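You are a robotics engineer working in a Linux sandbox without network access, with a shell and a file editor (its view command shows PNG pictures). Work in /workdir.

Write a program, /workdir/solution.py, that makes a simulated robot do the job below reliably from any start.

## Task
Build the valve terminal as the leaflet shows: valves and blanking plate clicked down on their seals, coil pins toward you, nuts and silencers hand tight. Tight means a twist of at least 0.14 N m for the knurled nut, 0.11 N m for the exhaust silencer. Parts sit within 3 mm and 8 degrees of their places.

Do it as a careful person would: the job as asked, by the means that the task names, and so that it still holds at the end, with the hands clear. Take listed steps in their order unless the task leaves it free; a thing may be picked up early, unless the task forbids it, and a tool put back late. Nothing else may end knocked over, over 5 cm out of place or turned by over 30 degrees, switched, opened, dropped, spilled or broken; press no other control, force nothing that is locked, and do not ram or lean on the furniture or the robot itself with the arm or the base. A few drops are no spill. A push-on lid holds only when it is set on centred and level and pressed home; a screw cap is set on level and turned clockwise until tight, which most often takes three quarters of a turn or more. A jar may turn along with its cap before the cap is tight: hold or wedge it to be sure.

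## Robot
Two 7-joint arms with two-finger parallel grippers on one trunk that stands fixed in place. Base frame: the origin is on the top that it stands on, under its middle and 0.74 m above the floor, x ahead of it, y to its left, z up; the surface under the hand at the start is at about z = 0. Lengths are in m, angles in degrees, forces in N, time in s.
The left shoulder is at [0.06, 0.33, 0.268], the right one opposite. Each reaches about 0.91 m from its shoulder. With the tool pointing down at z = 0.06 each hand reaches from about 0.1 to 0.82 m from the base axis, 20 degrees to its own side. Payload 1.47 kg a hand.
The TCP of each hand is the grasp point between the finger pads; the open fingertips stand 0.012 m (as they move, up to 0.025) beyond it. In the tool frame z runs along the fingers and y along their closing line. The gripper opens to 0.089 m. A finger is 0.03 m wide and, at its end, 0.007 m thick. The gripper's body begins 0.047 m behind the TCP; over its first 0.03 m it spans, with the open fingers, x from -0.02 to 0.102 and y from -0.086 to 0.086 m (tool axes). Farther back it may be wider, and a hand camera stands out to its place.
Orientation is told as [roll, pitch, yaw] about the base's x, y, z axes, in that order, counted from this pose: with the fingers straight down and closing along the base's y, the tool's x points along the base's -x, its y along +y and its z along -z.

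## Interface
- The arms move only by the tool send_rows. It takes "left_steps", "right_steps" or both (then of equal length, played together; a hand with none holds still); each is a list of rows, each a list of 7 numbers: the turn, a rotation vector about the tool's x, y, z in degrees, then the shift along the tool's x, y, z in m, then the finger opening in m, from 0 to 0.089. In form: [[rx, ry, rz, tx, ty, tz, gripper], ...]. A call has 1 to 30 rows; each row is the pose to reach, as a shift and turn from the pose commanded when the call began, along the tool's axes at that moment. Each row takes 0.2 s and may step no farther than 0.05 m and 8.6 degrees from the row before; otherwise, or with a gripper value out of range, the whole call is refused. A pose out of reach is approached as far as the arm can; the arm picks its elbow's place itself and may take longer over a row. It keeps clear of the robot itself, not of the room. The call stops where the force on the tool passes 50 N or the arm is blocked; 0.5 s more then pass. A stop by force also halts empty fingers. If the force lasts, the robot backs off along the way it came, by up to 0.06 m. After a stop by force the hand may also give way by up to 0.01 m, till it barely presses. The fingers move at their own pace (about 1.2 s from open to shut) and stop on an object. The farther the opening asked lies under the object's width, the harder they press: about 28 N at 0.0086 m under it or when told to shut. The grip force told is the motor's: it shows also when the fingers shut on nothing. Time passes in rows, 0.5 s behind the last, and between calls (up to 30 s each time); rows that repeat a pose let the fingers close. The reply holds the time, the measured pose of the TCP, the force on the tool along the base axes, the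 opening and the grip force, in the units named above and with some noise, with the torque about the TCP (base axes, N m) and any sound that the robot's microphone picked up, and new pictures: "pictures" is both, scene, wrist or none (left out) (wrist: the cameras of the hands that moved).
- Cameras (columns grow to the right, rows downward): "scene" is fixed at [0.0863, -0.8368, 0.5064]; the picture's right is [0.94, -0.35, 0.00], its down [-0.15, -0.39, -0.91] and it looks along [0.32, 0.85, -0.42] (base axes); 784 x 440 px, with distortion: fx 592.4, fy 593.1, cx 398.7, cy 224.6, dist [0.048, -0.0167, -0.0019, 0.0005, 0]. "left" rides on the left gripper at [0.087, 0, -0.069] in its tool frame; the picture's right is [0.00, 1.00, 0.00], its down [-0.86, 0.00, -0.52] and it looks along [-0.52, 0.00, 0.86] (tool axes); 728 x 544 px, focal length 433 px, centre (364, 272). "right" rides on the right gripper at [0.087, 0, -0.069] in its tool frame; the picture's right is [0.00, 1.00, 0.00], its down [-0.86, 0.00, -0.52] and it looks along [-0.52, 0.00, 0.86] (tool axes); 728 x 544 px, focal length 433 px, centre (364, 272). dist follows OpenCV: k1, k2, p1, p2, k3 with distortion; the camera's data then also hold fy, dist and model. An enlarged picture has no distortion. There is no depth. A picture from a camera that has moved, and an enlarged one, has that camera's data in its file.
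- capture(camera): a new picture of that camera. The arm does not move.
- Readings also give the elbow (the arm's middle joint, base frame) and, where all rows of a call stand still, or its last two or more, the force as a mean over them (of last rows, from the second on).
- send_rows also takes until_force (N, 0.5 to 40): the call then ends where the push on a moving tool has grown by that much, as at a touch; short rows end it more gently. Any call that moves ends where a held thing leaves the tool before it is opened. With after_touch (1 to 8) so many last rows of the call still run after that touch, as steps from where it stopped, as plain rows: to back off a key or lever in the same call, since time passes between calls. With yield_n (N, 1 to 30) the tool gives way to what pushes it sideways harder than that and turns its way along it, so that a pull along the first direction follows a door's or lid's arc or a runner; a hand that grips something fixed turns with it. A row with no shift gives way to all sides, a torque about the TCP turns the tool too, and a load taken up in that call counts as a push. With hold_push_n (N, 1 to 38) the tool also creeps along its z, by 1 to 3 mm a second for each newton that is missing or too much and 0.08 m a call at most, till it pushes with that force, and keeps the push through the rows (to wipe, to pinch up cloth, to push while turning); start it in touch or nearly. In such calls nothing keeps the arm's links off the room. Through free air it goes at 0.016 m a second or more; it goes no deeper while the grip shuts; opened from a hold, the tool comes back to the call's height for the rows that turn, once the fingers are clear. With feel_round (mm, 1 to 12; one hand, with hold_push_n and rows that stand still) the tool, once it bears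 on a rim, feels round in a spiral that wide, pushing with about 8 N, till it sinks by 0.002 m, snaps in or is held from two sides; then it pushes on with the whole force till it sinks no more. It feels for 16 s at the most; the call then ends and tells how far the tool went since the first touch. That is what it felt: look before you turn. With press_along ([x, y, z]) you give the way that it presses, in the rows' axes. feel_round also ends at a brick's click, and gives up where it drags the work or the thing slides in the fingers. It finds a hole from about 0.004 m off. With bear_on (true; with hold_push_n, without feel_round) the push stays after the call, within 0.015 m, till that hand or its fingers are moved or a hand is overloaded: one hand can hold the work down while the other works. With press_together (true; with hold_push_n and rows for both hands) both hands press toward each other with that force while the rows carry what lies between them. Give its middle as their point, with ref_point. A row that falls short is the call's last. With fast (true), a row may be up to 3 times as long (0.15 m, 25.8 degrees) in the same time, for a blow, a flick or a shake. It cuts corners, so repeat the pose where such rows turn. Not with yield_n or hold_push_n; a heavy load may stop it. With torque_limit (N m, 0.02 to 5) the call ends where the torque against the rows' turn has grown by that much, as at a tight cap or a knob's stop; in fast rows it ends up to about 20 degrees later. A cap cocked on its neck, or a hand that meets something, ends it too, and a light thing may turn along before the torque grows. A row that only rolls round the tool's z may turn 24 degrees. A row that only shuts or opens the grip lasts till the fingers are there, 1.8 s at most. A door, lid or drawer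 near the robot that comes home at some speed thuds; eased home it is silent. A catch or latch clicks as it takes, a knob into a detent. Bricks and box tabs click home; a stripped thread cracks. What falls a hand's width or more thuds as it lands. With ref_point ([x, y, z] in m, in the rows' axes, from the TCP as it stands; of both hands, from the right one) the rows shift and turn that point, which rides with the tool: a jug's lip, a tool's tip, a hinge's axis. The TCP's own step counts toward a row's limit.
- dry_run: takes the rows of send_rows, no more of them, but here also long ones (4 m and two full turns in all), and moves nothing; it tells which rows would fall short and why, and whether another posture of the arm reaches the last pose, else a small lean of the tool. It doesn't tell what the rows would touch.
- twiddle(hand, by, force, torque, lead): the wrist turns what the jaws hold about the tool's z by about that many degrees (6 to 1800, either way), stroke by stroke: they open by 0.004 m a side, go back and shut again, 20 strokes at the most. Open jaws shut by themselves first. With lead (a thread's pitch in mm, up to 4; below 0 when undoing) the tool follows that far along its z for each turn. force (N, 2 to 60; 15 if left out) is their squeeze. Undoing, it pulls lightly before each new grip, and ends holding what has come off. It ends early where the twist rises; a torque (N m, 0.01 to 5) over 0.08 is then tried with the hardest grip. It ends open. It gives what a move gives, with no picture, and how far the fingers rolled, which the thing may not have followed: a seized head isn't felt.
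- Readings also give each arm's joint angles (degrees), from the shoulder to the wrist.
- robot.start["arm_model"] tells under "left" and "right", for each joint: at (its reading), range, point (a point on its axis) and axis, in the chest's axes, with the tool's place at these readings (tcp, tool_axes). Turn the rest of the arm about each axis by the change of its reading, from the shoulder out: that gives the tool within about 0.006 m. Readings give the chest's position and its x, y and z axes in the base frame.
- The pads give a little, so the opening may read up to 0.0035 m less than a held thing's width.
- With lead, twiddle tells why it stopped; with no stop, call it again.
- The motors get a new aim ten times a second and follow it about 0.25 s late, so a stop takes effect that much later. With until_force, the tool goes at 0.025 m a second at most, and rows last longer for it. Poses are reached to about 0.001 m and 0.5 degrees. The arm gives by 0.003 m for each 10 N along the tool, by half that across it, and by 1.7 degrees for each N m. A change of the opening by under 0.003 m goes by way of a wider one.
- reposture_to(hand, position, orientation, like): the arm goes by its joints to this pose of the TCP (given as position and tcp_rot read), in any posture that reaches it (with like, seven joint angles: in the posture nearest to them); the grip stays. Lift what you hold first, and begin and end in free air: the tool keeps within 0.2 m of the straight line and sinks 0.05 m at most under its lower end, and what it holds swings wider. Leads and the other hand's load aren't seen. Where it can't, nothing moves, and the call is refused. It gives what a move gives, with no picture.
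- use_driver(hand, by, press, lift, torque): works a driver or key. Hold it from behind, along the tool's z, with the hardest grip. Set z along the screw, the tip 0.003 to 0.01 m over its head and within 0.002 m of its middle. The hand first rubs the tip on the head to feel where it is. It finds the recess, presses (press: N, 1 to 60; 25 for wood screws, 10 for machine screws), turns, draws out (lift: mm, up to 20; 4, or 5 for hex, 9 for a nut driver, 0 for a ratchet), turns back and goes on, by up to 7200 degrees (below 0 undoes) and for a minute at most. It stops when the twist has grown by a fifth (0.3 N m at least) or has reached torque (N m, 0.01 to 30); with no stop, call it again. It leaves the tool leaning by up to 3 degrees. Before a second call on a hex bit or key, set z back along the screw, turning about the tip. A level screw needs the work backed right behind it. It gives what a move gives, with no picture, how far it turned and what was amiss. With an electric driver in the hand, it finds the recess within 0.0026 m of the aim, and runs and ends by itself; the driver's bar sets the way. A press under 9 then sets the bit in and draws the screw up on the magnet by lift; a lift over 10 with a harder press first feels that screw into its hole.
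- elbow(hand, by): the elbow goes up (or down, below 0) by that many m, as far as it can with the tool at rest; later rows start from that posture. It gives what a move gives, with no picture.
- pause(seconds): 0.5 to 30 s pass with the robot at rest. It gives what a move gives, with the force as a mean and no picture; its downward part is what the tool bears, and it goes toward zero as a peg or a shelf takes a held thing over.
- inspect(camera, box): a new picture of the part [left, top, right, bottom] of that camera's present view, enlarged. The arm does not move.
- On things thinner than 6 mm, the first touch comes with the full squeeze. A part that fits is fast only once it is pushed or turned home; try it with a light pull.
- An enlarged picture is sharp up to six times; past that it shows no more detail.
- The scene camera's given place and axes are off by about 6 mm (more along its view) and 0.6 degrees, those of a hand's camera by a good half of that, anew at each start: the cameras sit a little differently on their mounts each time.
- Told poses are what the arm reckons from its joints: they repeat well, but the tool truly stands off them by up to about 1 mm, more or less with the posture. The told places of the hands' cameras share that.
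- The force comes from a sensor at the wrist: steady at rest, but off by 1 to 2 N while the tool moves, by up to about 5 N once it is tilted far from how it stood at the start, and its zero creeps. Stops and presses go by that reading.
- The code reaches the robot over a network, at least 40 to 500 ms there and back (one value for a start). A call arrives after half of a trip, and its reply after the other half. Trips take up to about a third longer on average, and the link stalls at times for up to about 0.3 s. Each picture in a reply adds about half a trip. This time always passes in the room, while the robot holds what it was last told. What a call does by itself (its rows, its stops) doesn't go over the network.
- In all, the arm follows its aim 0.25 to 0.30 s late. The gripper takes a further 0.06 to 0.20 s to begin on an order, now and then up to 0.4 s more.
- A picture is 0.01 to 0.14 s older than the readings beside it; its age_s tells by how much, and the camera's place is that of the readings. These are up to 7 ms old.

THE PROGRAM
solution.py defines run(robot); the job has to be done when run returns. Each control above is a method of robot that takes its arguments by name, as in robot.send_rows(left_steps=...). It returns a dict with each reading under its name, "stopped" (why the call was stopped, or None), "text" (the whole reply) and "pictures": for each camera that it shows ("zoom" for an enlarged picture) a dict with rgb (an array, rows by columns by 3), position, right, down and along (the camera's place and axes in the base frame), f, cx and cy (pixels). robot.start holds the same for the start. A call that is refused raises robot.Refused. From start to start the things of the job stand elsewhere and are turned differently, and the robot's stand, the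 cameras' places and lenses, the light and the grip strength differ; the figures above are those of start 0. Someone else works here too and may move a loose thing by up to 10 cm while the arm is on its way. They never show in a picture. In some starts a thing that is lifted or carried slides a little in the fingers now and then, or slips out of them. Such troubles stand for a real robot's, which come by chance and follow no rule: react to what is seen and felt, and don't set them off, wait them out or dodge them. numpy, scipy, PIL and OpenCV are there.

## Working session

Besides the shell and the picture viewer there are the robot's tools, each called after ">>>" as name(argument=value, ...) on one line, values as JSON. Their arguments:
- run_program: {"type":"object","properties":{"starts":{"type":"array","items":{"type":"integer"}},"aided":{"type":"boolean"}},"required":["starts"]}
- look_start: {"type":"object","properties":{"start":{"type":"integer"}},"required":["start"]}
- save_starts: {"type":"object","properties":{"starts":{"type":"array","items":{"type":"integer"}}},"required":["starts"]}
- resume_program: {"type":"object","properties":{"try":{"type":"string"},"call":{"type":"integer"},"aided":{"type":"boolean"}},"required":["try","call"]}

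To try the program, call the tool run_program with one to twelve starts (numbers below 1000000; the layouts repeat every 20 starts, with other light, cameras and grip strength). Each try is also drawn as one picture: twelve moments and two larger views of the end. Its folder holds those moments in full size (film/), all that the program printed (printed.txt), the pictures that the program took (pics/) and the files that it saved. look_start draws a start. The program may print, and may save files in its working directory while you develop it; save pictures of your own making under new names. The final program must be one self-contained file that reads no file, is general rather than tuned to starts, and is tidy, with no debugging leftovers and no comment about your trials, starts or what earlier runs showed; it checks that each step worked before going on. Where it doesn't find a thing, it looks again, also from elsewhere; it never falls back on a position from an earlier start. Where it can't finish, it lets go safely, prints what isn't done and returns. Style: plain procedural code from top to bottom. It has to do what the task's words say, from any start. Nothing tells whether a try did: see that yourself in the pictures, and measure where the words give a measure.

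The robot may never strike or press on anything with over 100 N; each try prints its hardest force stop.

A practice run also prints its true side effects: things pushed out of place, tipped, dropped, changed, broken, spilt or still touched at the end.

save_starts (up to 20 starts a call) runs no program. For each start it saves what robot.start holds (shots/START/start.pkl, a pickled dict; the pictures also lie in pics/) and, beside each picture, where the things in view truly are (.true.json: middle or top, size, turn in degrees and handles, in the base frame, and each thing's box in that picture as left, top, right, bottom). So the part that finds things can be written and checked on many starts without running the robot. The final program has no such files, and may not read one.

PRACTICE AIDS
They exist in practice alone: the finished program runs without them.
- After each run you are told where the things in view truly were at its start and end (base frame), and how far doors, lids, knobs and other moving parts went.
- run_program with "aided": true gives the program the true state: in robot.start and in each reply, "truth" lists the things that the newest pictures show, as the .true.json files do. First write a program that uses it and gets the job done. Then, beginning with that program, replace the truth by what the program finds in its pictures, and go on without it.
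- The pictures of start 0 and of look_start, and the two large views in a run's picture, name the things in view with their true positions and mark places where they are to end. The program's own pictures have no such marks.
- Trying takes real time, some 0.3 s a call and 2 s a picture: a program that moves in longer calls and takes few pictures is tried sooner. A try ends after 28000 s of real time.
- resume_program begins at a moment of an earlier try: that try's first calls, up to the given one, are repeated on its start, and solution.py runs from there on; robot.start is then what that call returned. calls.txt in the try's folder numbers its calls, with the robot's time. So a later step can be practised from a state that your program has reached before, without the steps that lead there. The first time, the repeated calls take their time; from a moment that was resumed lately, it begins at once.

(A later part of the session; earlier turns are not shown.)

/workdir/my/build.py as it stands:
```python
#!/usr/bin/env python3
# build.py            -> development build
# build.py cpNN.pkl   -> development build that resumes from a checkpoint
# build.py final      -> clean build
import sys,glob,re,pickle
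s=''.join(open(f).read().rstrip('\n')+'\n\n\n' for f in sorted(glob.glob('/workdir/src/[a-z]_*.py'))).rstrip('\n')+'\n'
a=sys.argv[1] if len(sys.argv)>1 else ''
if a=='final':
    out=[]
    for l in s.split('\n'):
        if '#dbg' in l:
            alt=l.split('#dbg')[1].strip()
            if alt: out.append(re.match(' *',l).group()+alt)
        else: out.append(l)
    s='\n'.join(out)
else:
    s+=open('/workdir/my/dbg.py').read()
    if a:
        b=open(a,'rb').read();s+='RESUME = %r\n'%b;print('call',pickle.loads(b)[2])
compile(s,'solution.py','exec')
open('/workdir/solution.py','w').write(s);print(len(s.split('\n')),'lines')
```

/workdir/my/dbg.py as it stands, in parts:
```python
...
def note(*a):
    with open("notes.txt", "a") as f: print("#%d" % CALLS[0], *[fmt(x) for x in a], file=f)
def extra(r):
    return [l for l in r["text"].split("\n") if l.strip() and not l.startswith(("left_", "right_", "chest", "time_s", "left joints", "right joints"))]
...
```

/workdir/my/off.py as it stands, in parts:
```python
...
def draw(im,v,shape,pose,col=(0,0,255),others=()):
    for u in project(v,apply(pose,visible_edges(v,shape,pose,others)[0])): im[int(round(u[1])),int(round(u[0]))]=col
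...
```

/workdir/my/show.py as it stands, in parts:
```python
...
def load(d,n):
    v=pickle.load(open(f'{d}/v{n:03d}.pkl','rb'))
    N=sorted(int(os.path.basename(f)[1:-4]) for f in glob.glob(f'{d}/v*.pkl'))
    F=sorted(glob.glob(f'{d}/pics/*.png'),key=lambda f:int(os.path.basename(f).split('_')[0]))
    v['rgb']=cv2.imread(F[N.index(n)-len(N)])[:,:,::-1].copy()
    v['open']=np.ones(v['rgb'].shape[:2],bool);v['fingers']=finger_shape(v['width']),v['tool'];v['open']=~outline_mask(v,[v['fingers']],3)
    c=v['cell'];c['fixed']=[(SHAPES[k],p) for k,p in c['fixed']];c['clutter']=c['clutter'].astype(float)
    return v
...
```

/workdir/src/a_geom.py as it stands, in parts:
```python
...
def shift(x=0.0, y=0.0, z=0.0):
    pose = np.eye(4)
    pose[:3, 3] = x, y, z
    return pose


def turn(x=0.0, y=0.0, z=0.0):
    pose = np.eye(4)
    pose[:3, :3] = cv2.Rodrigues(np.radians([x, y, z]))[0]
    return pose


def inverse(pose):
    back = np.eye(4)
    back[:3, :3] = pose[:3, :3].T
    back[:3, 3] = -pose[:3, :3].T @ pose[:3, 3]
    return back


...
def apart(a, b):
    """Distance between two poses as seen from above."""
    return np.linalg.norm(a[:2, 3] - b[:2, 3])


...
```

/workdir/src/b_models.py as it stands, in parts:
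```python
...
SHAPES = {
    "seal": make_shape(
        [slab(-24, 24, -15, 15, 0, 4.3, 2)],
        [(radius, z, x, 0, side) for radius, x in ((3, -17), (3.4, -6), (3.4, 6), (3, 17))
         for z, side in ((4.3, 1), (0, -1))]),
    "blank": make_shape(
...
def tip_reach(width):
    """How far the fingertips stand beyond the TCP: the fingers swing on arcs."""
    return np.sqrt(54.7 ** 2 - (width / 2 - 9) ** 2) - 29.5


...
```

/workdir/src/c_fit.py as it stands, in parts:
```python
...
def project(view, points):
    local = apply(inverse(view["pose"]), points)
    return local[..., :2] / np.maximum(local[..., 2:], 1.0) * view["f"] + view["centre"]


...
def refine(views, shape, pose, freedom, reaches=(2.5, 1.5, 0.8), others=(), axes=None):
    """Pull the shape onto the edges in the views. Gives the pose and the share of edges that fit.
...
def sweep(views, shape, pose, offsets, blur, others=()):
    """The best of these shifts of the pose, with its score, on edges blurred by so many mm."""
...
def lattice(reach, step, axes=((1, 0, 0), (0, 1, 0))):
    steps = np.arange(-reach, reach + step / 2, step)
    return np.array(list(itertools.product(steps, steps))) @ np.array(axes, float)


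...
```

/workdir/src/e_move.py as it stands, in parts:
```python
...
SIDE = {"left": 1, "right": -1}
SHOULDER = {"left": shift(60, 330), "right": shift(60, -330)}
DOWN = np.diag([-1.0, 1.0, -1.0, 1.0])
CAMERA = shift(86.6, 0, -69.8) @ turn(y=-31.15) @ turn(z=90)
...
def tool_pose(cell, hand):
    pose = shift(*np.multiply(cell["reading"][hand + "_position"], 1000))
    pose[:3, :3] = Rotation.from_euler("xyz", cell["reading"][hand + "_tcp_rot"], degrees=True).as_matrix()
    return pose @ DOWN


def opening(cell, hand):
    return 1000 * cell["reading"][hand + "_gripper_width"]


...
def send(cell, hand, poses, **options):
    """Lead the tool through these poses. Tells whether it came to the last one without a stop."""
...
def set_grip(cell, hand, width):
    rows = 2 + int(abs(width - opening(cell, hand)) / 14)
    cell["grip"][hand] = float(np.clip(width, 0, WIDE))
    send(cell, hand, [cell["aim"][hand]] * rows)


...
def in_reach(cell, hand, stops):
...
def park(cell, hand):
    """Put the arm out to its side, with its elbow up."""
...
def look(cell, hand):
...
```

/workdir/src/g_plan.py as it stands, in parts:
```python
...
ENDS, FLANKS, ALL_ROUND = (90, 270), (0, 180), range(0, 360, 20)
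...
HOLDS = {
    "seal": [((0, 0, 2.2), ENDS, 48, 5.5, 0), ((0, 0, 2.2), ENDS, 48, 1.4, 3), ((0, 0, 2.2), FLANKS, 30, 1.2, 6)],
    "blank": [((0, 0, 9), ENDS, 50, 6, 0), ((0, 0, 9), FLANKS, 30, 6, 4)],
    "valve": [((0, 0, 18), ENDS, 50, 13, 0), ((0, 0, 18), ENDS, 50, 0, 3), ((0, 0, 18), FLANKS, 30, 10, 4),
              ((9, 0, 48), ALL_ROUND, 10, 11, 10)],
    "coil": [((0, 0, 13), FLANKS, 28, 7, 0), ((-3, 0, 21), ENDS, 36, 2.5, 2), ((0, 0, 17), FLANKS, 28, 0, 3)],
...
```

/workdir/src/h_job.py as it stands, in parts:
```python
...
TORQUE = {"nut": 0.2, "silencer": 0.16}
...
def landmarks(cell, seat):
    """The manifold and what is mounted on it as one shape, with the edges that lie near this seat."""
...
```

```bash
cd /workdir && cat my/off.py my/show.py; cat my/e5.py | head -120; tail -5 runs/009_start3/calls.txt; ls shots | head -30; python3 -c "
import json,glob
f=sorted(glob.glob('shots/0/pics/*true.json'));print(f)
t=json.load(open(f[0]));print(json.dumps(t)[:1500])"
```

```text
import glob,json,pickle,time,sys,os
for f in sorted(glob.glob('/workdir/src/[a-z]_*.py')): exec(compile(open(f).read(),f,'exec'))
exec(open('/workdir/my/dbg.py').read())
note=lambda *a:print(*map(fmt,a))
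np.set_printoptions(precision=2,suppress=True,linewidth=170)
FM=np.ones((544,728),np.uint8)
for s in(0,1):
    P=np.array([(0,500),(40,490),(135,340),(190,340),(215,430),(170,544),(0,544)]);P[:,0]=728-P[:,0] if s else P[:,0];cv2.fillPoly(FM,[P],0)
def loadv(f):
    p=json.load(open(f[:-4]+'.json'));T=np.eye(4);T[:3,:3]=Rotation.from_matrix(np.array([p['right'],p['down'],p['along']]).T).as_matrix();T[:3,3]=np.array(p['position'])*1000
    return dict(rgb=cv2.imread(f)[:,:,::-1].copy(),pose=T,told=T,f=p['f'],centre=np.array([p['cx'],p['cy']])-.5,open=FM>0,name=f,hand='left' if 'left' in f else 'right')
def draw(im,v,shape,pose,col=(0,0,255),others=()):
    for u in project(v,apply(pose,visible_edges(v,shape,pose,others)[0])): im[int(round(u[1])),int(round(u[0]))]=col
STARTS=[1,2,3,5,6,9,10,12,13,15,17,19]
def survey_views(s): return [loadv(f) for f in sorted(glob.glob(f'/workdir/runs/007_start{s}/pics/*.png'))[3:]]
KIND={'seal plate':'seal','switching valve':'valve','blanking plate':'blank','solenoid coil':'coil','knurled nut':'nut','exhaust silencer':'silencer'}
def truth_pose(t):
    k=KIND[t['name']];c=np.array(t['centre'])*1000
    z={'seal':10.3}.get(k,0)
    P=shift(c[0],c[1],z)@turn(z=t.get('yaw',0)+90)
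    return P@shift(3) if k=='coil' else P
def truth_of(s):
    L=pickle.load(open(f'/workdir/runs/007_start{s}/log.pkl','rb'));out=[]
    for tr in L[1]+[json.load(open(f)) for f in glob.glob(f'/workdir/shots/{s}/**/*.true.json',recursive=True)]:
        for t in (tr['things'] if isinstance(tr,dict) else tr):
            if t['name'] in KIND:
                P=truth_pose(t)
                if not any(k==KIND[t['name']] and apart(P,Q)<3 for k,Q in out): out.append((KIND[t['name']],P))
    return out
CAL=pickle.load(open('/workdir/my/cal.pkl','rb'))
def cal_views(s):
    V=survey_views(s)
    for v in V: v['pose']=v['told']@CAL[s,v['hand']][0]
    for h in('left','right'):
        W=[v for v in V if v['hand']==h];t=bench_tint(W,CAL[s,h][1])
        for v in W: v['tint']=t
    return V
#!/usr/bin/env python3
# show.py run_dir call [call...]  -> my/t.png with overlays
exec(open('/workdir/my/off.py').read())
def load(d,n):
    v=pickle.load(open(f'{d}/v{n:03d}.pkl','rb'))
    N=sorted(int(os.path.basename(f)[1:-4]) for f in glob.glob(f'{d}/v*.pkl'))
    F=sorted(glob.glob(f'{d}/pics/*.png'),key=lambda f:int(os.path.basename(f).split('_')[0]))
    v['rgb']=cv2.imread(F[N.index(n)-len(N)])[:,:,::-1].copy()
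    v['open']=np.ones(v['rgb'].shape[:2],bool);v['fingers']=finger_shape(v['width']),v['tool'];v['open']=~outline_mask(v,[v['fingers']],3)
    c=v['cell'];c['fixed']=[(SHAPES[k],p) for k,p in c['fixed']];c['clutter']=c['clutter'].astype(float)
    return v
if __name__=='__main__':
    ims=[];d=None;plainly=False
    for a in sys.argv[1:]:
        if a=='p': plainly=True;continue
        if not a.isdigit(): d=a if '/' in a else 'runs/'+a;continue
        v=load(d,int(a));im=(255*(v['rgb'][:,:,::-1]/255)**.75).astype(np.uint8).copy()
        for p in [] if plainly else v['cell']['parts']:
            draw(im,v,SHAPES[p['kind']],p['pose'],(0,255,0) if p['mounted'] else (0,0,255))
        cv2.putText(im,d[5:]+' '+a,(4,16),0,.55,(0,255,255));ims.append(im)
    cols=min(len(ims),3 if len(ims)!=4 else 2);ims+=[ims[0]*0]*(-len(ims)%cols)
    im=np.vstack([np.hstack(ims[i:i+cols]) for i in range(0,len(ims),cols)])
    cv2.imwrite('/workdir/my/t.png',cv2.resize(im,None,fx=.7,fy=.7,interpolation=cv2.INTER_AREA) if cols==3 else im)
def sync(h,r):
    S['last']=r;S[h]=pose(h);S[h+'g']=r[h+'_gripper_width']
def run(robot):
    r=robot.pause(seconds=0.5);robot.start.update(r);init(robot)
    h='right'
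    for i in range(5):
        r=robot.twiddle(hand=h,by=360 if i<2 else 1800,lead=1.5,torque=0.18);brief(h,r);sync(h,r);snap(h,'nut%d'%i,zbox(2,364,380))
        if r['stopped'] or 'tight' in r['text']:break
    move(h,g=0.0,show=True)
    p,R=S[h]
    for k in range(1,4):
        r=move(h,p,R@Rot.from_euler('z',2*k,degrees=True).as_matrix(),ang=1,hold=2,show=True)
    r=move(h,p,R@Rot.from_euler('z',30,degrees=True).as_matrix(),ang=3,show=True)
    move(h,g=0.028,show=True)
    move(h,[0.349,0.042,0.17]);snap(h,'nutend',zbox(2))
    j=S['last']['right_joint angles'][6];y=S['last']['right_tcp_rot'][2]
    move(h,R=RR(y+(j+80)/2));move(h,R=RR(y+j+80),show=True)
    print('sil');pick(h,[0.276,-0.047],0.03,0,0.019)
    z=0.03+0.03+reach(0.019);R=RR(0);x=0.34;y=-0.152
    move(h,[x,y,0.16],R);move(h,[x,y,z+0.005],step=0.02,show=True);snap(h,'sil0')
    move(h,[x,y,z-0.01],step=0.0015,until_force=3,show=True);snap(h,'sil1')
    for i in range(5):
        r=robot.twiddle(hand=h,by=360 if i<2 else 1800,lead=1.5,torque=0.15);brief(h,r);sync(h,r);snap(h,'sil%d'%(i+2))
        if r['stopped'] or 'tight' in r['text']:break
    move(h,[x,y,0.17]);snap(h,'silend',zbox(2))
    move(h,[x,0,0.2]);p=np.array([x,0,0.2])
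    for d in [(0,0,-5),(0,0,-5),(0.3,0,-3),(0.3,0,-3),(-0.3,0,-3),(-0.3,0,-3),(0,0.3,-3),(0,0.3,-3),(0,-0.3,-3),(0,-.3,-3),(0,0,0),(.3,0,0),(.3,0,0),(.3,0,0),(-.3,0,0),(-.3,0,0),(-.3,0,0),(0,.3,0),(0,.3,0),(0,-.3,0),(0,-.3,0),(0,0,0),(0,0,0)]:
        p=p+np.array(d)/1000;r=move(h,p);print(d,np.round((r['right_position']-p)*1000,1),r['right_tcp_rot'],r['right_joint angles'])
501 901.2 s send_rows
502 902.4 s send_rows
503 902.5 s capture
504 908.5 s send_rows
505 911.0 s reposture_to
0
1
10
11
12
13
14
15
16
17
18
19
2
3
4
5
6
7
8
9
['shots/0/pics/000_left.true.json', 'shots/0/pics/000_right.true.json', 'shots/0/pics/000_scene.true.json']
{"time_s": 0.0, "things": [{"name": "seal plate", "centre": [0.22, 0.094, 0.012], "size": [0.03, 0.048, 0.004], "yaw": -90.0, "tilt": 0, "foot_top_z": [0.01, 0.015]}, {"name": "solenoid coil", "centre": [0.407, -0.164, 0.014], "size": [0.028, 0.036, 0.027], "yaw": -32.0, "tilt": 0, "foot_top_z": [0.0, 0.027], "box": [43, 133, 107, 184]}, {"name": "seal plate", "centre": [0.22, 0.032, 0.012], "size": [0.03, 0.048, 0.004], "yaw": -90.0, "tilt": 0, "foot_top_z": [0.01, 0.015]}, {"name": "solenoid coil", "centre": [0.284, -0.281, 0.014], "size": [0.028, 0.036, 0.027], "yaw": 153.0, "tilt": 0, "foot_top_z": [0.0, 0.027]}, {"name": "seal plate", "centre": [0.22, -0.03, 0.012], "size": [0.03, 0.048, 0.004], "yaw": -90.0, "tilt": 0, "foot_top_z": [0.01, 0.015]}, {"name": "seal plate", "centre": [0.22, -0.092, 0.012], "size": [0.03, 0.048, 0.004], "yaw": -90.0, "tilt": 0, "foot_top_z": [0.01, 0.015]}, {"name": "solenoid coil", "centre": [0.099, -0.237, 0.014], "size": [0.028, 0.036, 0.027], "yaw": 2.0, "tilt": 0, "foot_top_z": [0.0, 0.027]}, {"name": "seal plate", "centre": [0.22, -0.154, 0.012], "size": [0.03, 0.048, 0.004], "yaw": -90.0, "tilt":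 0, "foot_top_z": [0.01, 0.015]}, {"name": "solenoid coil", "centre": [0.356, -0.233, 0.014], "size": [0.028, 0.036, 0.027], "yaw": 1.0, "tilt": 0, "foot_top_z": [0.0, 0.027], "box": [0, 86, 8, 110]}, {"name": "switching valve", "centre": [0.407, 0.185, 0.033], "size": [0.03, 0.05, 0.066], "yaw": 59.0, "tilt": 0, "foot_top_z": [0.0, 0.066], "
```

```bash
cd /workdir && python3 - <<'E'
s=open('my/build.py').read()
s=s.replace("""    if a:
        b=open(a,'rb').read();s+='RESUME = %r\\n'%b;print('call',pickle.loads(b)[2])
""","""    for a in sys.argv[1:]:
        if a.endswith('.py'): s+='\\n'+open(a).read()
        else: b=open(a,'rb').read();s+='RESUME = %r\\n'%b;print('call',pickle.loads(b)[2])
""")
open('my/build.py','w').write(s)
E
cat > my/p1.py <<'E'
def tz(cell, kind, goal):
    T = cell["reading"].get("truth") or []
    T = T["things"] if isinstance(T, dict) else T
    return [(t["name"][:8], t["centre"], t.get("yaw"), t.get("tilt"), t.get("foot_top_z"), {k: v for k, v in t.items() if k not in ("name","centre","yaw","tilt","foot_top_z","size","box")}) for t in T if np.hypot(*(np.array(t["centre"][:2])*1000-goal[:2,3])) < 8]
COUNT = [0]
def screw(cell, hand, part, plan, goal):
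    kind, width = part["kind"], plan["width"]
    COUNT[0] += 1
    axis = shift(*part["held"][:2, 3])
    start = cell["aim"][hand]
    room = 160 + SIDE[hand] * cell["reading"][hand + "_joint angles"][6]
    poses = [start @ axis @ turn(z=angle) @ inverse(axis) for angle in np.arange(8, room, 8)]
    free = send(cell, hand, poses, hold_push_n=3, torque_limit=TORQUE[kind])
    def tell(what):
        r = cell["reading"]
        note(what, r["time_s"], (tool_pose(cell, hand) @ part["held"] - goal)[:3, 3], "tips", tool_pose(cell, hand)[2,3]-tip_reach(width), r[hand + "_contact_force"], r[hand + "_moment"], opening(cell, hand), r[hand + "_joint angles"], extra(r))
    tell("first")
    cell["aim"][hand][2, 3] = tool_pose(cell, hand)[2, 3]
    set_grip(cell, hand, width + 7)
    start = shift(z=3 if kind == "nut" else 0) @ cell["aim"][hand] @ axis
    room = 45 - SIDE[hand] * cell["reading"][hand + "_joint angles"][6]
    send(cell, hand, [start @ turn(z=-angle) for angle in np.linspace(0, room, 16)], fast=True)
    tell("back")
    look(cell, hand); note(tz(cell, kind, goal))
    for i in range(8):
        cell["reading"] = r = cell["robot"].twiddle(hand=hand, by=720 if kind == "nut" else 360, lead=1.25, torque=TORQUE[kind])
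        cell["aim"][hand] = tool_pose(cell, hand)
        cell["grip"][hand] = opening(cell, hand)
        tell("twiddle")
        pic = cell["robot"].capture(camera=hand); note(tz({"reading": pic}, kind, goal)); look(cell, hand)
        if r["stopped"] or "rose" in r["text"]:
            break
    set_grip(cell, hand, 0)
    tell("shut")
    start = cell["aim"][hand]
    send(cell, hand, [start @ turn(z=a) for a in np.arange(2, 40, 2)], torque_limit=0.18)
    tell("own .18")
    if COUNT[0] in (3, 6):
        start = cell["aim"][hand]
        for a in (3, 6, 10, 15, 20, 30, 40, 50, 60, 80, 100):
            send(cell, hand, [start @ turn(z=a)] * 3)
            tell("own %d" % a)
    return True
_sits = sits
def sits(*a):
    _sits(*a); return True
E
my/build.py runs/009_start3/cp14.pkl my/p1.py
```

```text
call 327
1404 lines
```

```bash
cd /workdir && tail -5 solution.py | cut -c1-150 && ls runs
```

```text
            tell("own %d" % a)
    return True
_sits = sits
def sits(*a):
    _sits(*a); return True
002_start0
003_start0
004_start0
005_start0
006_start0
007_start1
007_start10
007_start12
007_start13
007_start15
007_start17
007_start19
007_start2
007_start3
007_start5
007_start6
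007_start9
008_start1
008_start10
008_start3
009_start1
009_start10
009_start3
009_start5
```

>>> resume_program(try="009_start3", call=327, aided=true)

```text
start 3: the program ran to its end; ended at 1514 s after 229 calls; force stops 0; side effects: none; picture: runs/010_start3/film.png
truly, at the start (base frame, m): seal plate middle [0.293, 0.12, 0.012], turned -85.0 degrees; solenoid coil middle [0.439, -0.119, 0.014], turned -21.0 degrees; seal plate middle [0.298, 0.058, 0.012], turned -85.0 degrees; solenoid coil middle [0.586, -0.293, 0.014], turned 155.0 degrees; seal plate middle [0.304, -0.004, 0.012], turned -85.0 degrees; seal plate middle [0.309, -0.066, 0.012], turned -85.0 degrees; solenoid coil middle [0.299, -0.284, 0.014], turned 104.0 degrees; seal plate middle [0.314, -0.128, 0.012], turned -85.0 degrees; solenoid coil middle [0.485, -0.058, 0.014], turned -175.0 degrees; switching valve middle [0.394, 0.256, 0.033], turned 155.0 degrees; knurled nut middle [0.394, 0.314, 0.006], turned -39.0 degrees; switching valve middle [0.467, 0.26, 0.033], turned 112.0 degrees; knurled nut middle [0.495, 0.084, 0.006], turned 88.0 degrees; blanking plate middle [0.331, 0.336, 0.009], turned -63.0 degrees; switching valve middle [0.528, 0.328, 0.033], turned -169.0 degrees; knurled nut middle [0.238, 0.084, 0.006], turned 166.0 degrees
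truly, at the end (base frame, m): seal plate middle [0.39, -0.052, 0.032], turned -91.0 degrees; solenoid coil middle [0.396, 0.056, 0.078], turned -92.0 degrees; seal plate middle [0.39, 0.092, 0.032], turned -90.0 degrees; solenoid coil middle [0.397, -0.052, 0.078], turned -92.0 degrees; seal plate middle [0.39, 0.056, 0.032], turned -90.0 degrees; solenoid coil middle [0.396, -0.016, 0.078], turned -92.0 degrees; solenoid coil middle [0.395, 0.091, 0.078], turned -92.0 degrees; switching valve middle [0.39, 0.092, 0.068], turned -92.0 degrees; knurled nut middle [0.4, -0.052, 0.097], turned -102.0 degrees; switching valve middle [0.39, 0.056, 0.068], turned -92.0 degrees; knurled nut middle [0.399, 0.092, 0.097], turned 89.0 degrees; blanking plate middle [0.39, 0.02, 0.044], turned -90.0 degrees; switching valve middle [0.39, -0.016, 0.068], turned -92.0 degrees; knurled nut middle [0.399, -0.016, 0.097], turned 169.0 degrees; switching valve middle [0.391, -0.052, 0.068], turned -92.0 degrees; knurled nut middle [0.4, 0.056, 0.097], turned 104.0 degrees
The terminal is built.
```

```bash
cd /workdir && grep -v -E "held|marks|off |plan|close look" runs/010_start3/notes.txt | sed -E 's/\[(-?[0-9.]+ ){6}(-?[0-9.]+)\]/j7 \2/; s/the fingers rolled/rolled/g' | cut -c1-330 | sed -n '1,14p;27,52p;64,120p'
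```

```text
#328 ===== 14 nut grey t 507.7 real 1
#340 lowered [-0.46 1.00 8.0] [-0.10 -0.30 0.00]
#342 first 532.2 [0.09 0.20 6.9] tips 100.2 [0.80 -0.40 3.0] [0.07 0.00 0.02] 18.9 j7 143.7 []
#344 back 537.4 [-0.33 0.26 8.6] tips 101.9 [0.10 -0.50 -0.40] [0.05 0.00 0.01] 25.9 j7 -36.6 []
#345 [[solenoid [0.40 0.09 0.08] -90.0 0 [0.07 0.09] {}] [knurled  [0.40 0.09 0.10] -143.0 0 [0.10 0.11] {}]]
#346 twiddle 579.3 [0.34 -0.53 6.1] tips 99.4 [-0.20 -0.20 0.00] [0.02 -0.05 0.01] 28.7 j7 135.0 [fingers rolled: 720.0 strokes: 5]
#347 [[solenoid [0.40 0.09 0.08] -90.0 0 [0.07 0.09] {}] [knurled  [0.40 0.09 0.10] -145.0 0 [0.10 0.11] {}]]
#349 twiddle 629.0 [0.72 0.18 3.6] tips 96.9 [-0.20 -0.40 -0.70] [0.05 -0.03 0.00] 28.7 j7 134.4 [fingers rolled: 720.0 strokes: 5]
#350 [[solenoid [0.40 0.09 0.08] -90.0 0 [0.07 0.09] {}] [knurled  [0.40 0.09 0.10] -147.0 0 [0.09 0.10] {}]]
#352 twiddle 677.0 [0.40 1.1 1.5] tips 94.8 [0.10 -0.10 -0.10] [0.01 -0.01 -0.01] 28.3 j7 40.7 [fingers rolled: 478.0 strokes: 5 stopped: the twist at the wrist rose to the torque asked for]
#353 [[solenoid [0.40 0.09 0.08] -92.0 0 [0.06 0.09] {}] [knurled  [0.40 0.09 0.10] 89.0 0 [0.09 0.10] {}]]
#355 shut 679.3 [0.40 1.1 1.4] tips 94.7 [0.20 -0.30 -0.30] [0.04 0.01 0.01] 18.5 j7 40.6 []
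#356    > stopped in row 2 (right hand): the torque grew by the amount asked; the commanded pose is now the measured one
#356 own .18 680.3 [0.30 1.1 1.4] tips 94.7 [0.00 -0.40 -0.60] [0.02 -0.01 -0.01] 18.5 j7 41.2 [stopped in row 2 (right hand): the torque grew by the amount asked; the commanded pose is now the measured one]
#386 twiddle 864.5 [-0.48 2.0 0.33] tips 93.5 [-0.50 -0.30 -0.20] [0.03 -0.08 0.01] 28.3 j7 -60.1 [fingers rolled: 504.0 strokes: 5 stopped: the twist at the wrist rose to the torque asked for]
#387 [[solenoid [0.40 0.06 0.08] -92.0 1 [0.07 0.09] {}]]
#389 shut 866.9 [-0.48 2.0 0.23] tips 93.4 [-0.20 -0.40 0.00] [0.05 -0.07 0.03] 18.5 j7 -60.1 []
#390    > stopped in row 2 (left hand): the torque grew by the amount asked; the commanded pose is now the measured one
#390 own .18 867.9 [-0.53 2.1 0.23] tips 93.4 [0.00 -0.10 0.30] [0.04 -0.02 -0.02] 18.5 j7 -60.5 [stopped in row 2 (left hand): the torque grew by the amount asked; the commanded pose is now the measured one]
#394 sits 0.55 [-0.10 1.4 0.07] [0.23 -0.19 0.00] 
#394 ===== 16 nut grey t 871.8 real 605
#406 lowered [-0.67 0.20 7.7] [-0.60 -0.20 0.30]
#407 first 896.5 [-0.38 0.43 6.6] tips 99.0 [1.6 1.1 3.2] [0.15 -0.09 0.01] 18.9 j7 -130.8 []
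#409 back 902.2 [-0.53 -0.62 8.6] tips 101.0 [-0.20 -0.30 0.00] [0.05 -0.02 0.01] 25.9 j7 25.5 []
#410 [[solenoid [0.40 -0.02 0.08] -90.0 0 [0.07 0.09] {}] [knurled  [0.40 -0.02 0.10] -30.0 0 [0.10 0.11] {}]]
#411 twiddle 943.5 [-2.3 0.01 5.2] tips 97.6 [-0.40 -0.30 0.10] [0.04 -0.06 0.01] 29.0 j7 -133.3 [fingers rolled: 720.0 strokes: 5]
#412 [[solenoid [0.40 -0.02 0.08] -90.0 0 [0.06 0.09] {}] [knurled  [0.40 -0.02 0.10] -19.0 0 [0.10 0.11] {}]]
#414 twiddle 992.6 [-0.10 1.4 1.7] tips 94.1 [-0.70 0.00 0.00] [0.01 -0.10 0.00] 28.3 j7 -133.4 [fingers rolled: 720.0 strokes: 5]
#415 [[solenoid [0.40 -0.02 0.08] -90.0 0 [0.06 0.09] {}] [knurled  [0.40 -0.02 0.10] -17.0 0 [0.09 0.10] {}]]
#417 twiddle 1040.2 [-0.43 1.2 0.54] tips 92.9 [-0.50 -0.10 0.20] [0.01 -0.08 0.00] 28.3 j7 -97.6 [fingers rolled: 540.0 strokes: 5 stopped: the twist at the wrist rose to the torque asked for]
#418 [[solenoid [0.40 -0.02 0.08] -92.0 1 [0.06 0.09] {}] [knurled  [0.40 -0.02 0.10] 171.0 1 [0.09 0.10] {}]]
#420 shut 1042.6 [-0.43 1.2 0.54] tips 92.9 [-0.50 -0.30 -0.10] [0.02 -0.08 0.02] 18.5 j7 -97.5 []
#421    > stopped in row 3 (left hand): the torque grew by the amount asked; the commanded pose is now the measured one
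#421 own .18 1043.6 [-0.43 1.3 0.54] tips 92.9 [-0.20 -0.10 -0.10] [0.02 -0.05 0.00] 18.5 j7 -98.0 [stopped in row 3 (left hand): the torque grew by the amount asked; the commanded pose is now the measured one]
#422 own 3 1044.9 [-0.30 1.3 0.54] tips 92.9 [-0.10 -0.40 0.20] [0.05 -0.04 0.17] 18.5 j7 -100.6 []
#423 own 6 1046.1 [-0.40 1.3 0.44] tips 92.8 [-0.20 -0.50 0.20] [0.03 -0.02 0.13] 18.9 j7 -103.0 []
#424 own 10 1047.4 [-0.29 1.5 0.44] tips 92.8 [0.10 -0.30 0.10] [0.06 -0.04 0.12] 18.9 j7 -106.6 []
#425 own 15 1048.6 [-0.14 1.5 0.44] tips 92.8 [-0.10 -0.20 0.00] [0.08 -0.04 0.10] 18.9 j7 -110.9 []
#426 own 20 1049.9 [-0.42 1.3 0.44] tips 92.8 [-1.0 -0.70 0.10] [0.06 -0.03 0.06] 18.9 j7 -115.2 []
#427 own 30 1051.2 [-0.13 1.5 0.34] tips 92.7 [0.90 0.00 0.10] [0.05 -0.07 -0.02] 18.5 j7 -124.6 []
#455 back 1106.1 [-1.4 -0.69 9.1] tips 101.9 [-0.20 -0.30 0.00] [0.05 -0.02 0.01] 25.5 j7 29.4 []
#456 [[solenoid [0.40 -0.05 0.08] -90.0 0 [0.07 0.09] {}] [knurled  [0.40 -0.05 0.10] 33.0 0 [0.10 0.11] {}]]
#457 twiddle 1148.0 [-1.0 0.55 6.3] tips 99.1 [-0.40 -0.30 -0.10] [0.05 -0.05 0.00] 28.3 j7 -144.4 [fingers rolled: 720.0 strokes: 5]
#458 [[solenoid [0.40 -0.05 0.08] -90.0 0 [0.06 0.09] {}] [knurled  [0.40 -0.05 0.10] 42.0 0 [0.10 0.11] {}]]
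#460 twiddle 1198.1 [-0.13 1.2 3.8] tips 96.6 [-0.40 -0.30 -0.40] [0.06 -0.05 0.01] 28.3 j7 -145.7 [fingers rolled: 720.0 strokes: 5]
#461 [[solenoid [0.40 -0.05 0.08] -91.0 1 [0.06 0.09] {}] [knurled  [0.40 -0.05 0.10] 42.0 1 [0.09 0.10] {}]]
#463 twiddle 1246.1 [0.18 1.2 1.6] tips 94.4 [-0.20 -0.30 -0.40] [0.06 -0.01 0.01] 28.3 j7 -83.3 [fingers rolled: 504.0 strokes: 5 stopped: the twist at the wrist rose to the torque asked for]
#464 [[solenoid [0.40 -0.05 0.08] -92.0 1 [0.06 0.09] {}] [knurled  [0.40 -0.05 0.10] -102.0 1 [0.09 0.10] {}]]
#466 shut 1248.4 [0.18 1.2 1.6] tips 94.4 [-0.30 -0.40 -0.40] [0.04 -0.05 0.02] 18.5 j7 -83.3 []
#467    > stopped in row 2 (left hand): the torque grew by the amount asked; the commanded pose is now the measured one
#467 own .18 1249.4 [0.19 1.2 1.6] tips 94.4 [-0.10 -0.20 -0.10] [0.04 -0.03 0.00] 18.5 j7 -83.7 [stopped in row 2 (left hand): the torque grew by the amount asked; the commanded pose is now the measured one]
#471 sits 0.55 [1.1 -0.37 0.12] [0.65 -0.20 -0.00] truth[-0.65 1.0 -0.42]
#471 ===== 18 silencer brown t 1253.1 real 1171
#472 park left j7 -15.9
#473 repost left j7 0.40
#491 lowered [-1.2 1.2 2.6] [-0.40 -0.10 0.10]
#493 first 1293.3 [-0.99 -1.3 1.5] tips 58.9 [-2.4 -4.0 3.7] [-0.03 0.00 0.05] 19.2 j7 137.9 []
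#495 back 1298.9 [-0.00 1.2 0.85] tips 58.3 [-0.20 -0.40 -0.70] [0.06 -0.05 0.03] 26.2 j7 -30.7 []
#496 []
#497 twiddle 1318.7 [-0.84 -1.5 -0.65] tips 56.8 [-0.30 -0.40 -0.70] [0.05 -0.06 0.02] 29.0 j7 133.5 [fingers rolled: 360.0 strokes: 3]
#498 []
#500 twiddle 1346.6 [-1.0 -1.6 -1.1] tips 56.4 [-0.40 -0.30 -0.50] [0.04 -0.06 0.03] 29.0 j7 133.4 [fingers rolled: 360.0 strokes: 3]
#501 []
#503 twiddle 1370.7 [0.52 -0.06 -2.3] tips 55.2 [-0.30 -0.40 -0.60] [0.07 -0.07 0.01] 29.0 j7 22.0 [fingers rolled: 102.0 strokes: 3 stopped: the twist at the wrist rose to the torque asked for]
#504 []
#506 shut 1373.1 [0.52 -0.06 -2.3] tips 55.2 [-0.20 0.00 -0.50] [0.01 -0.05 0.02] 19.6 j7 22.0 []
#507    > stopped in row 2 (right hand): the torque grew by the amount asked; the commanded pose is now the measured one
#507 own .18 1374.1 [0.62 -0.07 -2.3] tips 55.2 [-0.20 -0.10 -0.70] [0.06 -0.04 -0.11] 19.6 j7 22.9 [stopped in row 2 (right hand): the torque grew by the amount asked; the commanded pose is now the measured one]
#511 sits 0.90 [1.4 0.95 -0.21] [0.25 -0.16 0.00] 
#511 ===== 19 silencer brown t 1377.9 real 1308
#523 lowered [0.22 1.3 7.8] [-0.60 -0.30 -0.50]
#525 first 1405.4 [-1.7 -1.2 1.1] tips 58.6 [-4.9 -5.9 3.6] [-0.06 0.02 0.05] 19.6 j7 159.0 []
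#527 back 1411.1 [-0.17 2.1 0.50] tips 58.0 [-0.40 -0.10 -0.60] [0.01 -0.08 0.02] 26.2 j7 -45.3 []
#528 []
#529 twiddle 1431.5 [-1.1 -1.1 -1.2] tips 56.3 [-0.30 -0.40 -0.70] [0.04 -0.08 0.02] 29.0 j7 134.8 [fingers rolled: 360.0 strokes: 3]
#530 []
#532 twiddle 1460.4 [-1.7 -1.5 -2.8] tips 54.7 [-0.60 -0.20 -0.90] [0.02 -0.10 0.03] 29.0 j7 135.2 [fingers rolled: 360.0 strokes: 3]
#533 []
#535 twiddle 1485.2 [0.60 -0.11 -2.8] tips 54.7 [-0.10 -0.30 -0.70] [0.03 -0.05 0.03] 29.0 j7 30.3 [fingers rolled: 114.0 strokes: 3 stopped: the twist at the wrist rose to the torque asked for]
#536 []
#538 shut 1487.5 [0.60 -0.11 -2.9] tips 54.6 [-0.40 -0.10 -0.60] [0.02 -0.08 0.00] 19.2 j7 30.3 []
#539    > stopped in row 3 (right hand): the torque grew by the amount asked; the commanded pose is now the measured one
#539 own .18 1488.5 [0.60 -0.12 -2.9] tips 54.6 [-0.30 -0.20 -0.40] [0.03 -0.08 -0.10] 19.2 j7 31.2 [stopped in row 3 (right hand): the torque grew by the amount asked; the commanded pose is now the measured one]
#540 own 3 1489.7 [0.59 -0.35 -2.9] tips 54.6 [0.10 -0.60 -0.20] [0.02 -0.06 0.26] 19.6 j7 33.6 []
#541 own 6 1491.0 [0.58 -0.38 -2.9] tips 54.6 [-0.20 -0.50 -0.50] [0.02 -0.07 0.18] 19.6 j7 36.6 []
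#542 own 10 1492.2 [0.65 -0.42 -2.9] tips 54.6 [-0.10 -0.30 -0.80] [0.00 -0.08 0.15] 19.6 j7 40.7 []
#543 own 15 1493.5 [0.72 -0.59 -2.9] tips 54.6 [-0.20 -0.40 -0.60] [0.03 -0.08 0.11] 19.6 j7 45.7 []
#544 own 20 1494.8 [0.68 -0.65 -2.9] tips 54.6 [-0.20 -0.80 -0.60] [0.07 -0.05 0.14] 19.2 j7 50.7 []
#545 own 30 1496.1 [0.45 -0.93 -3.0] tips 54.5 [-0.40 -0.60 -0.50] [0.00 -0.07 0.18] 19.6 j7 60.4 []
#546 own 40 1497.3 [0.32 -1.1 -3.0] tips 54.5 [-0.60 -0.70 -0.70] [0.03 -0.07 0.09] 19.2 j7 70.5 []
#547 own 50 1498.6 [-0.01 -1.1 -3.0] tips 54.5 [-0.50 -0.40 -0.40] [0.00 -0.01 0.21] 19.6 j7 80.4 []
#548 own 60 1499.8 [-0.16 -1.3 -3.1] tips 54.4 [-0.50 -0.40 -0.80] [0.00 -0.04 0.10] 19.6 j7 90.7 []
#549 own 80 1501.2 [-0.72 -1.3 -3.3] tips 54.2 [-2.7 -1.9 0.50] [-0.02 -0.11 0.16] 19.6 j7 110.8 []
#550 own 100 1502.4 [-1.3 -1.3 -3.5] tips 54.0 [-3.0 -2.2 0.50] [-0.02 -0.08 0.18] 19.6 j7 130.7 []
#554 sits 0.89 [-1.1 -2.3 -0.19] [0.90 0.22 0.00] 
#555 park right j7 29.8
#556 repost right j7 0.20
```

View /workdir/runs/010_start3/film.png

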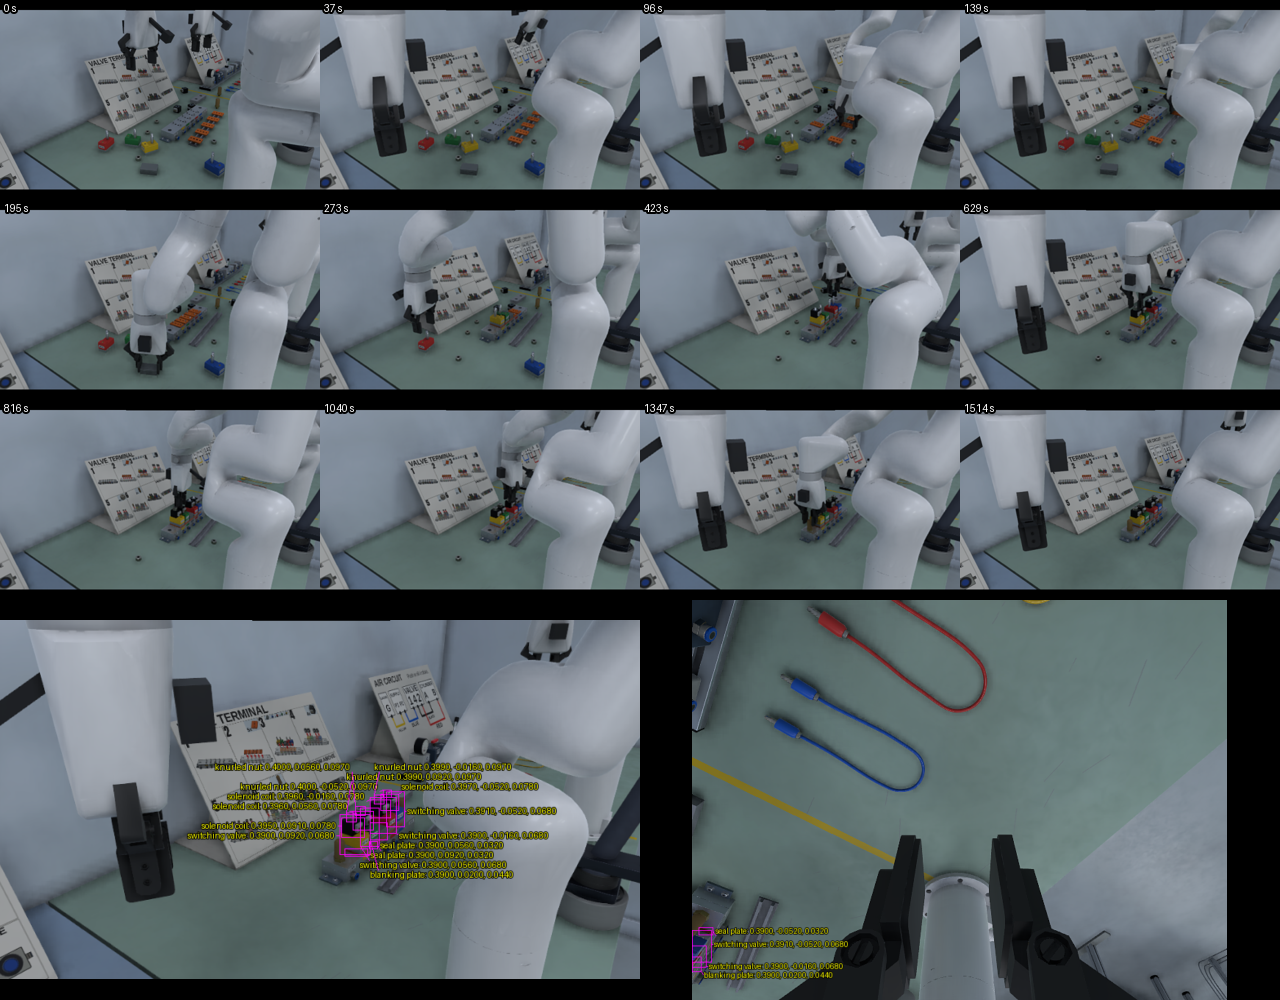

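```bash
cd /workdir && grep -E "own [0-9]|crack|heard" runs/010_start3/notes.txt | sed -E 's/\[(-?[0-9.]+ ){6}(-?[0-9.]+)\]/j7 \2/' | cut -c1-160 | sed -n 6,12p; grep -h -o '"name": "exhaust silencer"[^}]*' -r shots/*/pics/*.json runs/00[2-6]*/ 2>/dev/null | head -3
cat > my/t4.py <<'E'
__name__='x'
exec(open('/workdir/my/show.py').read())
d='runs/010_start3'
N=sorted(int(os.path.basename(f)[1:-4]) for f in glob.glob(f'{d}/v*.pkl'));print(N[-22:])
F=sorted(glob.glob(f'{d}/pics/*.png'));print(len(N),len(F),F[-3:])
E
python3 my/t4.py; grep -c capture runs/010_start3/calls.txt; head -3 runs/010_start3/calls.txt; cat runs/010_start3/pics/$(ls runs/010_start3/pics | grep -v true | grep json | tail -1)
```

```text
#427 own 30 1051.2 [-0.13 1.5 0.34] tips 92.7 [0.90 0.00 0.10] [0.05 -0.07 -0.02] 18.5 j7 -124.6 []
#428 own 40 1052.4 [-0.15 1.4 0.34] tips 92.7 [0.20 0.10 0.30] [0.05 -0.04 0.15] 18.5 j7 -133.1 []
#429 own 50 1053.7 [0.01 1.4 0.34] tips 92.7 [-0.30 0.00 0.10] [0.03 -0.07 0.09] 18.9 j7 -142.1 []
#430 own 60 1055.0 [0.02 1.3 0.24] tips 92.6 [-0.30 -0.40 0.30] [0.06 -0.03 0.03] 18.9 j7 -151.3 []
#431 own 80 1056.2 [0.29 1.2 0.14] tips 92.5 [0.20 -0.30 0.10] [0.01 -0.02 0.10] 18.9 j7 -169.6 []
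#432 own 100 1058.7 [-0.46 1.5 0.14] tips 92.5 [-1.6 0.80 0.20] [0.19 -0.04 -0.05] 18.5 j7 -175.6 []
#540 own 3 1489.7 [0.59 -0.35 -2.9] tips 54.6 [0.10 -0.60 -0.20] [0.02 -0.06 0.26] 19.6 j7 33.6 []
[471, 476, 479, 482, 484, 486, 488, 490, 496, 499, 502, 505, 511, 514, 517, 520, 522, 528, 531, 534, 537, 554]
58 77 ['runs/010_start3/pics/595_right.png', 'runs/010_start3/pics/596_right.png', 'runs/010_start3/pics/613_right.png']
181
1 5.2 s send_rows
2 9.3 s send_rows
3 9.4 s capture
{"position": [0.3819, -0.1892, 0.2151], "right": [-0.9946, 0.1037, 0.0066], "down": [0.0923, 0.8522, 0.515], "along": [0.0478, 0.5128, -0.8572], "f": 432.9, "cx": 364.0, "cy": 272.0, "age_s": 0.104}
```

```bash
cd /workdir && python3 - <<'E'
s=open('my/show.py').read()
s=s.replace("""    v['rgb']=cv2.imread(F[N.index(n)-len(N)])[:,:,::-1].copy()
""","""    i=len(F)+N.index(n)-len(N)
    for j in sorted(range(len(F)),key=lambda j:abs(j-i)):
        if np.abs(np.array(json.load(open(F[j][:-4]+'.json'))['position'])*1000-v['told'][:3,3]).max()<.06: break
    v['rgb']=cv2.imread(F[j])[:,:,::-1].copy();v['file']=F[j]
""")
open('my/show.py','w').write(s)
E
cat > my/t4.py <<'E'
__name__='x'
exec(open('/workdir/my/show.py').read())
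d='runs/010_start3'
ims=[]
for d,n,y in [(d,511,122),(d,554,-122),('runs/009_start3',503,122)]:
    v=load(d,n);M=v['cell']['manifold'];c=v['cell']
    goal=M@shift(0,y,22)
    marks=landmarks(c,goal);others=[v['fingers'],(SHAPES['silencer'],goal)]
    _, e = sweep([v], marks, np.eye(4), lattice(3, 0.5), 0.6, others)
    e, share = refine([v], marks, e, np.array([3, 3, 0.3, 0, 0, 0]), (1.2, 0.8, 0.6), others)
    P,sh=refine([v],SHAPES['silencer'],e@goal,np.array([.1,.1,10,0,0,0]),(3,2,1,.7))
    print(e[:3,3],share,(inverse(e@M)@P)[:3,3],sh)
    im=v['rgb'][:,:,::-1].copy();draw(im,v,SHAPES['silencer'],P);u=project(v,P[:3,3]+[0,0,30]).astype(int)
    ims.append(cv2.resize(im[u[1]-70:u[1]+70,u[0]-60:u[0]+60],None,fx=3,fy=3))
cv2.imwrite('my/t.png',np.hstack(ims))
E
python3 my/t4.py
```

```text
[-0.57  0.62  0.08] 0.8538622129436325 [ -0.03 122.05  18.35] 0.8846153846153846
[0.15 0.19 0.18] 0.6153846153846154 [  -0.08 -121.99   18.74] 0.5047619047619047
[-0.08  0.04 -0.07] 0.6864864864864865 [ -0.1  121.95  19.19] 0.8761904761904762
```

View /workdir/my/t.png

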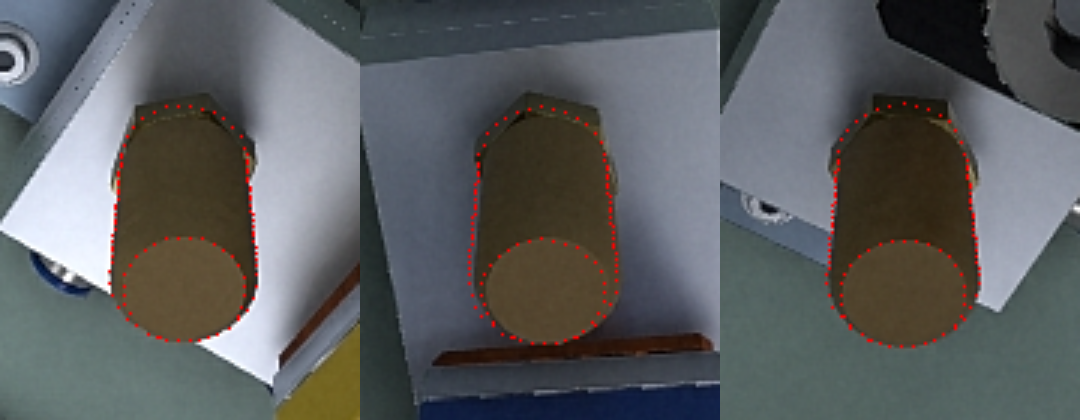

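```bash
cd /workdir && grep -h "no hold" runs/009_*/notes.txt | head -3; echo; for s in 1 3 5 10; do echo s$s; awk '/=====/{h=$0} /held/{ split($0,a,"[][]"); split(a[2],b," "); if (b[1]^2+b[3]^2>2.5) {print h; print prev; print $0}} {prev=$0}' runs/009_start$s/notes.txt | cut -c1-110; done; grep -h "dry" runs/009_start10/notes.txt | cut -c1-250 | sed -n '1p;5p;12p'; grep -h -i -E "left the|leaves|thud" runs/009_*/notes.txt | cut -c1-250
```

```text
#310 no hold 28.1
#318 no hold 28.1
#326 no hold 28.1

s1
#126 ===== 6 valve yellow t 203.4 real 291
#132 held 0.82 change [-0.07 0.32 -0.02] [0.01 0.01 0.07] [0.58]
#135 held 0.94 change [-0.04 -0.08 5.5] [-0.04 1.1 0.14] [0.24 0.60 0.49 0.52 0.42 0.40]
#162 ===== 8 valve red t 253.8 real 355
#168 held 0.91 change [-0.35 0.36 -0.03] [-0.03 -0.04 0.14] [0.62]
#171 held 0.89 change [0.42 0.03 4.4] [-0.00 1.8 0.14] [0.27 0.56 0.47 0.51 0.38 0.40]
#185 ===== 9 valve blue t 283.7 real 394
#207 held 0.92 change [-0.05 0.34 -0.01] [-0.01 0.01 -0.03] [0.59]
#210 held 0.94 change [-0.28 -0.02 5.6] [-0.05 0.32 0.15] [0.22 0.55 0.45 0.45 0.38 0.35]
s3
s5
#122 ===== 5 blank grey t 221.4 real 281
#129 held 0.71 change [-0.26 0.06 0.02] [-0.00 0.01 -0.49] [0.43]
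#132 held 0.86 change [-2.6 0.18 2.1] [-0.05 -1.9 0.32] [0.38 0.39 0.35 0.29 0.31 0.27]
#142 ===== 6 valve yellow t 254.6 real 322
#148 held 0.88 change [-0.09 0.07 -0.00] [0.00 0.08 0.21] [0.66]
#151 held 0.90 change [-0.52 -0.32 5.2] [0.01 0.85 -0.04] [0.31 0.57 0.49 0.51 0.41 0.43]
s10
#181 dry right hand would fall short: row 7, 8, 9, 10, 11, 12, 13 (row 7: the arm would meet the other arm; short by 0.124 m and 0.0 degrees; another posture of the arm reaches the last pose)
#273 dry right hand would fall short: row 4, 5, 6, 7, 8, 9 (row 4: the arm would meet the robot's body; short by 0.094 m and 0.0 degrees; another posture of the arm reaches the last pose)
#280 dry right hand would fall short: row 4, 5, 6, 7, 8, 9, 10 (row 4: the arm would meet the robot's body; short by 0.094 m and 0.0 degrees; another posture of the arm reaches the last pose)
#310    > stopped in row 7 (right hand): the held thing left the tool; the commanded pose is now the measured one
```

```bash
cd /workdir && cat > my/t4.py <<'E'
__name__='x'
exec(open('/workdir/my/show.py').read())
ims=[]
for d,n,k in [('runs/010_start3',476,'silencer'),('runs/010_start3',514,'silencer'),('runs/009_start3',330,'nut'),('runs/009_start3',275,'coil'),('runs/009_start3',312,'coil')]:
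    N=sorted(int(os.path.basename(f)[1:-4]) for f in glob.glob(f'{d}/v*.pkl'));n=min(N,key=lambda m:abs(m-n))
    v=load(d,n);P=min([p['pose'] for p in v['cell']['parts'] if p['kind']==k],key=lambda p:apart(p,v['tool']))
    im=(255*(v['rgb'][:,:,::-1]/255)**.6).astype(np.uint8);u=project(v,P[:3,3]+[0,0,20]).astype(int)
    ims.append(cv2.resize(im[u[1]-80:u[1]+80,u[0]-70:u[0]+70],None,fx=2,fy=2))
cv2.imwrite('my/t.png',np.hstack(ims))
E
python3 my/t4.py
```

```text
(no output)
```

View /workdir/my/t.png

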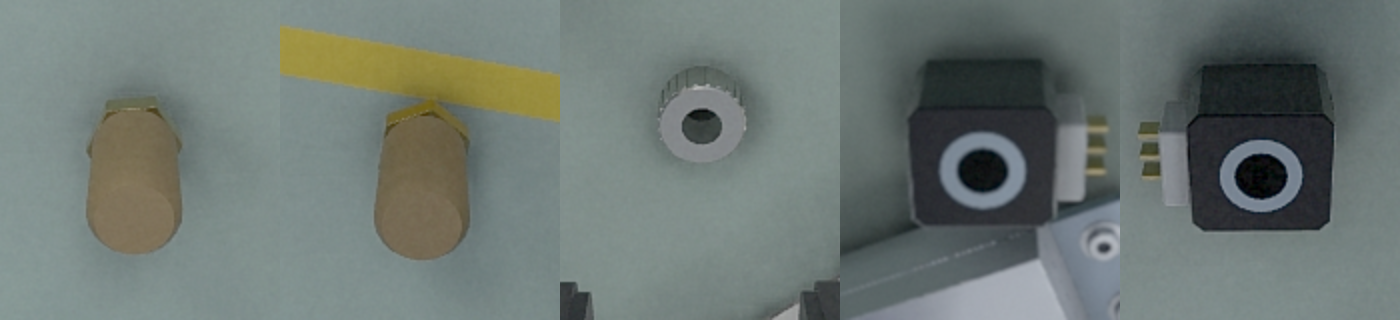

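```bash
cd /workdir && cat > my/p2.py <<'E'
_install = install
def install(cell, kind, colour, seat):
    global note
    for hand in SIDE: park(cell, hand)
    real, note = note, (lambda *a: None)
    for hand, b in (("right", 30), ("left", -20)):
        for tilt in (60, -30):
            for r in (250, 350, 450, 550, 650):
                row = ""
                for roll in range(-165, 166, 30):
                    P = SHOULDER[hand] @ turn(z=b) @ shift(r, 0, 30) @ turn(z=180 + roll) @ DOWN @ turn(y=tilt)
                    row += "#" if in_reach(cell, hand, [shift(z=270) @ P, P]) else "."
                real(hand, tilt, r, row, "cam z", (P @ CAMERA)[2, 3])
    note = real
    HOLDS["coil"] = [((-4, 0, 13), ENDS, 38.5, 7, 0)]
    _install(cell, kind, colour, seat)
    return False
E
my/build.py runs/009_start3/cp10.pkl my/p2.py
```

```text
call 250
1375 lines
```

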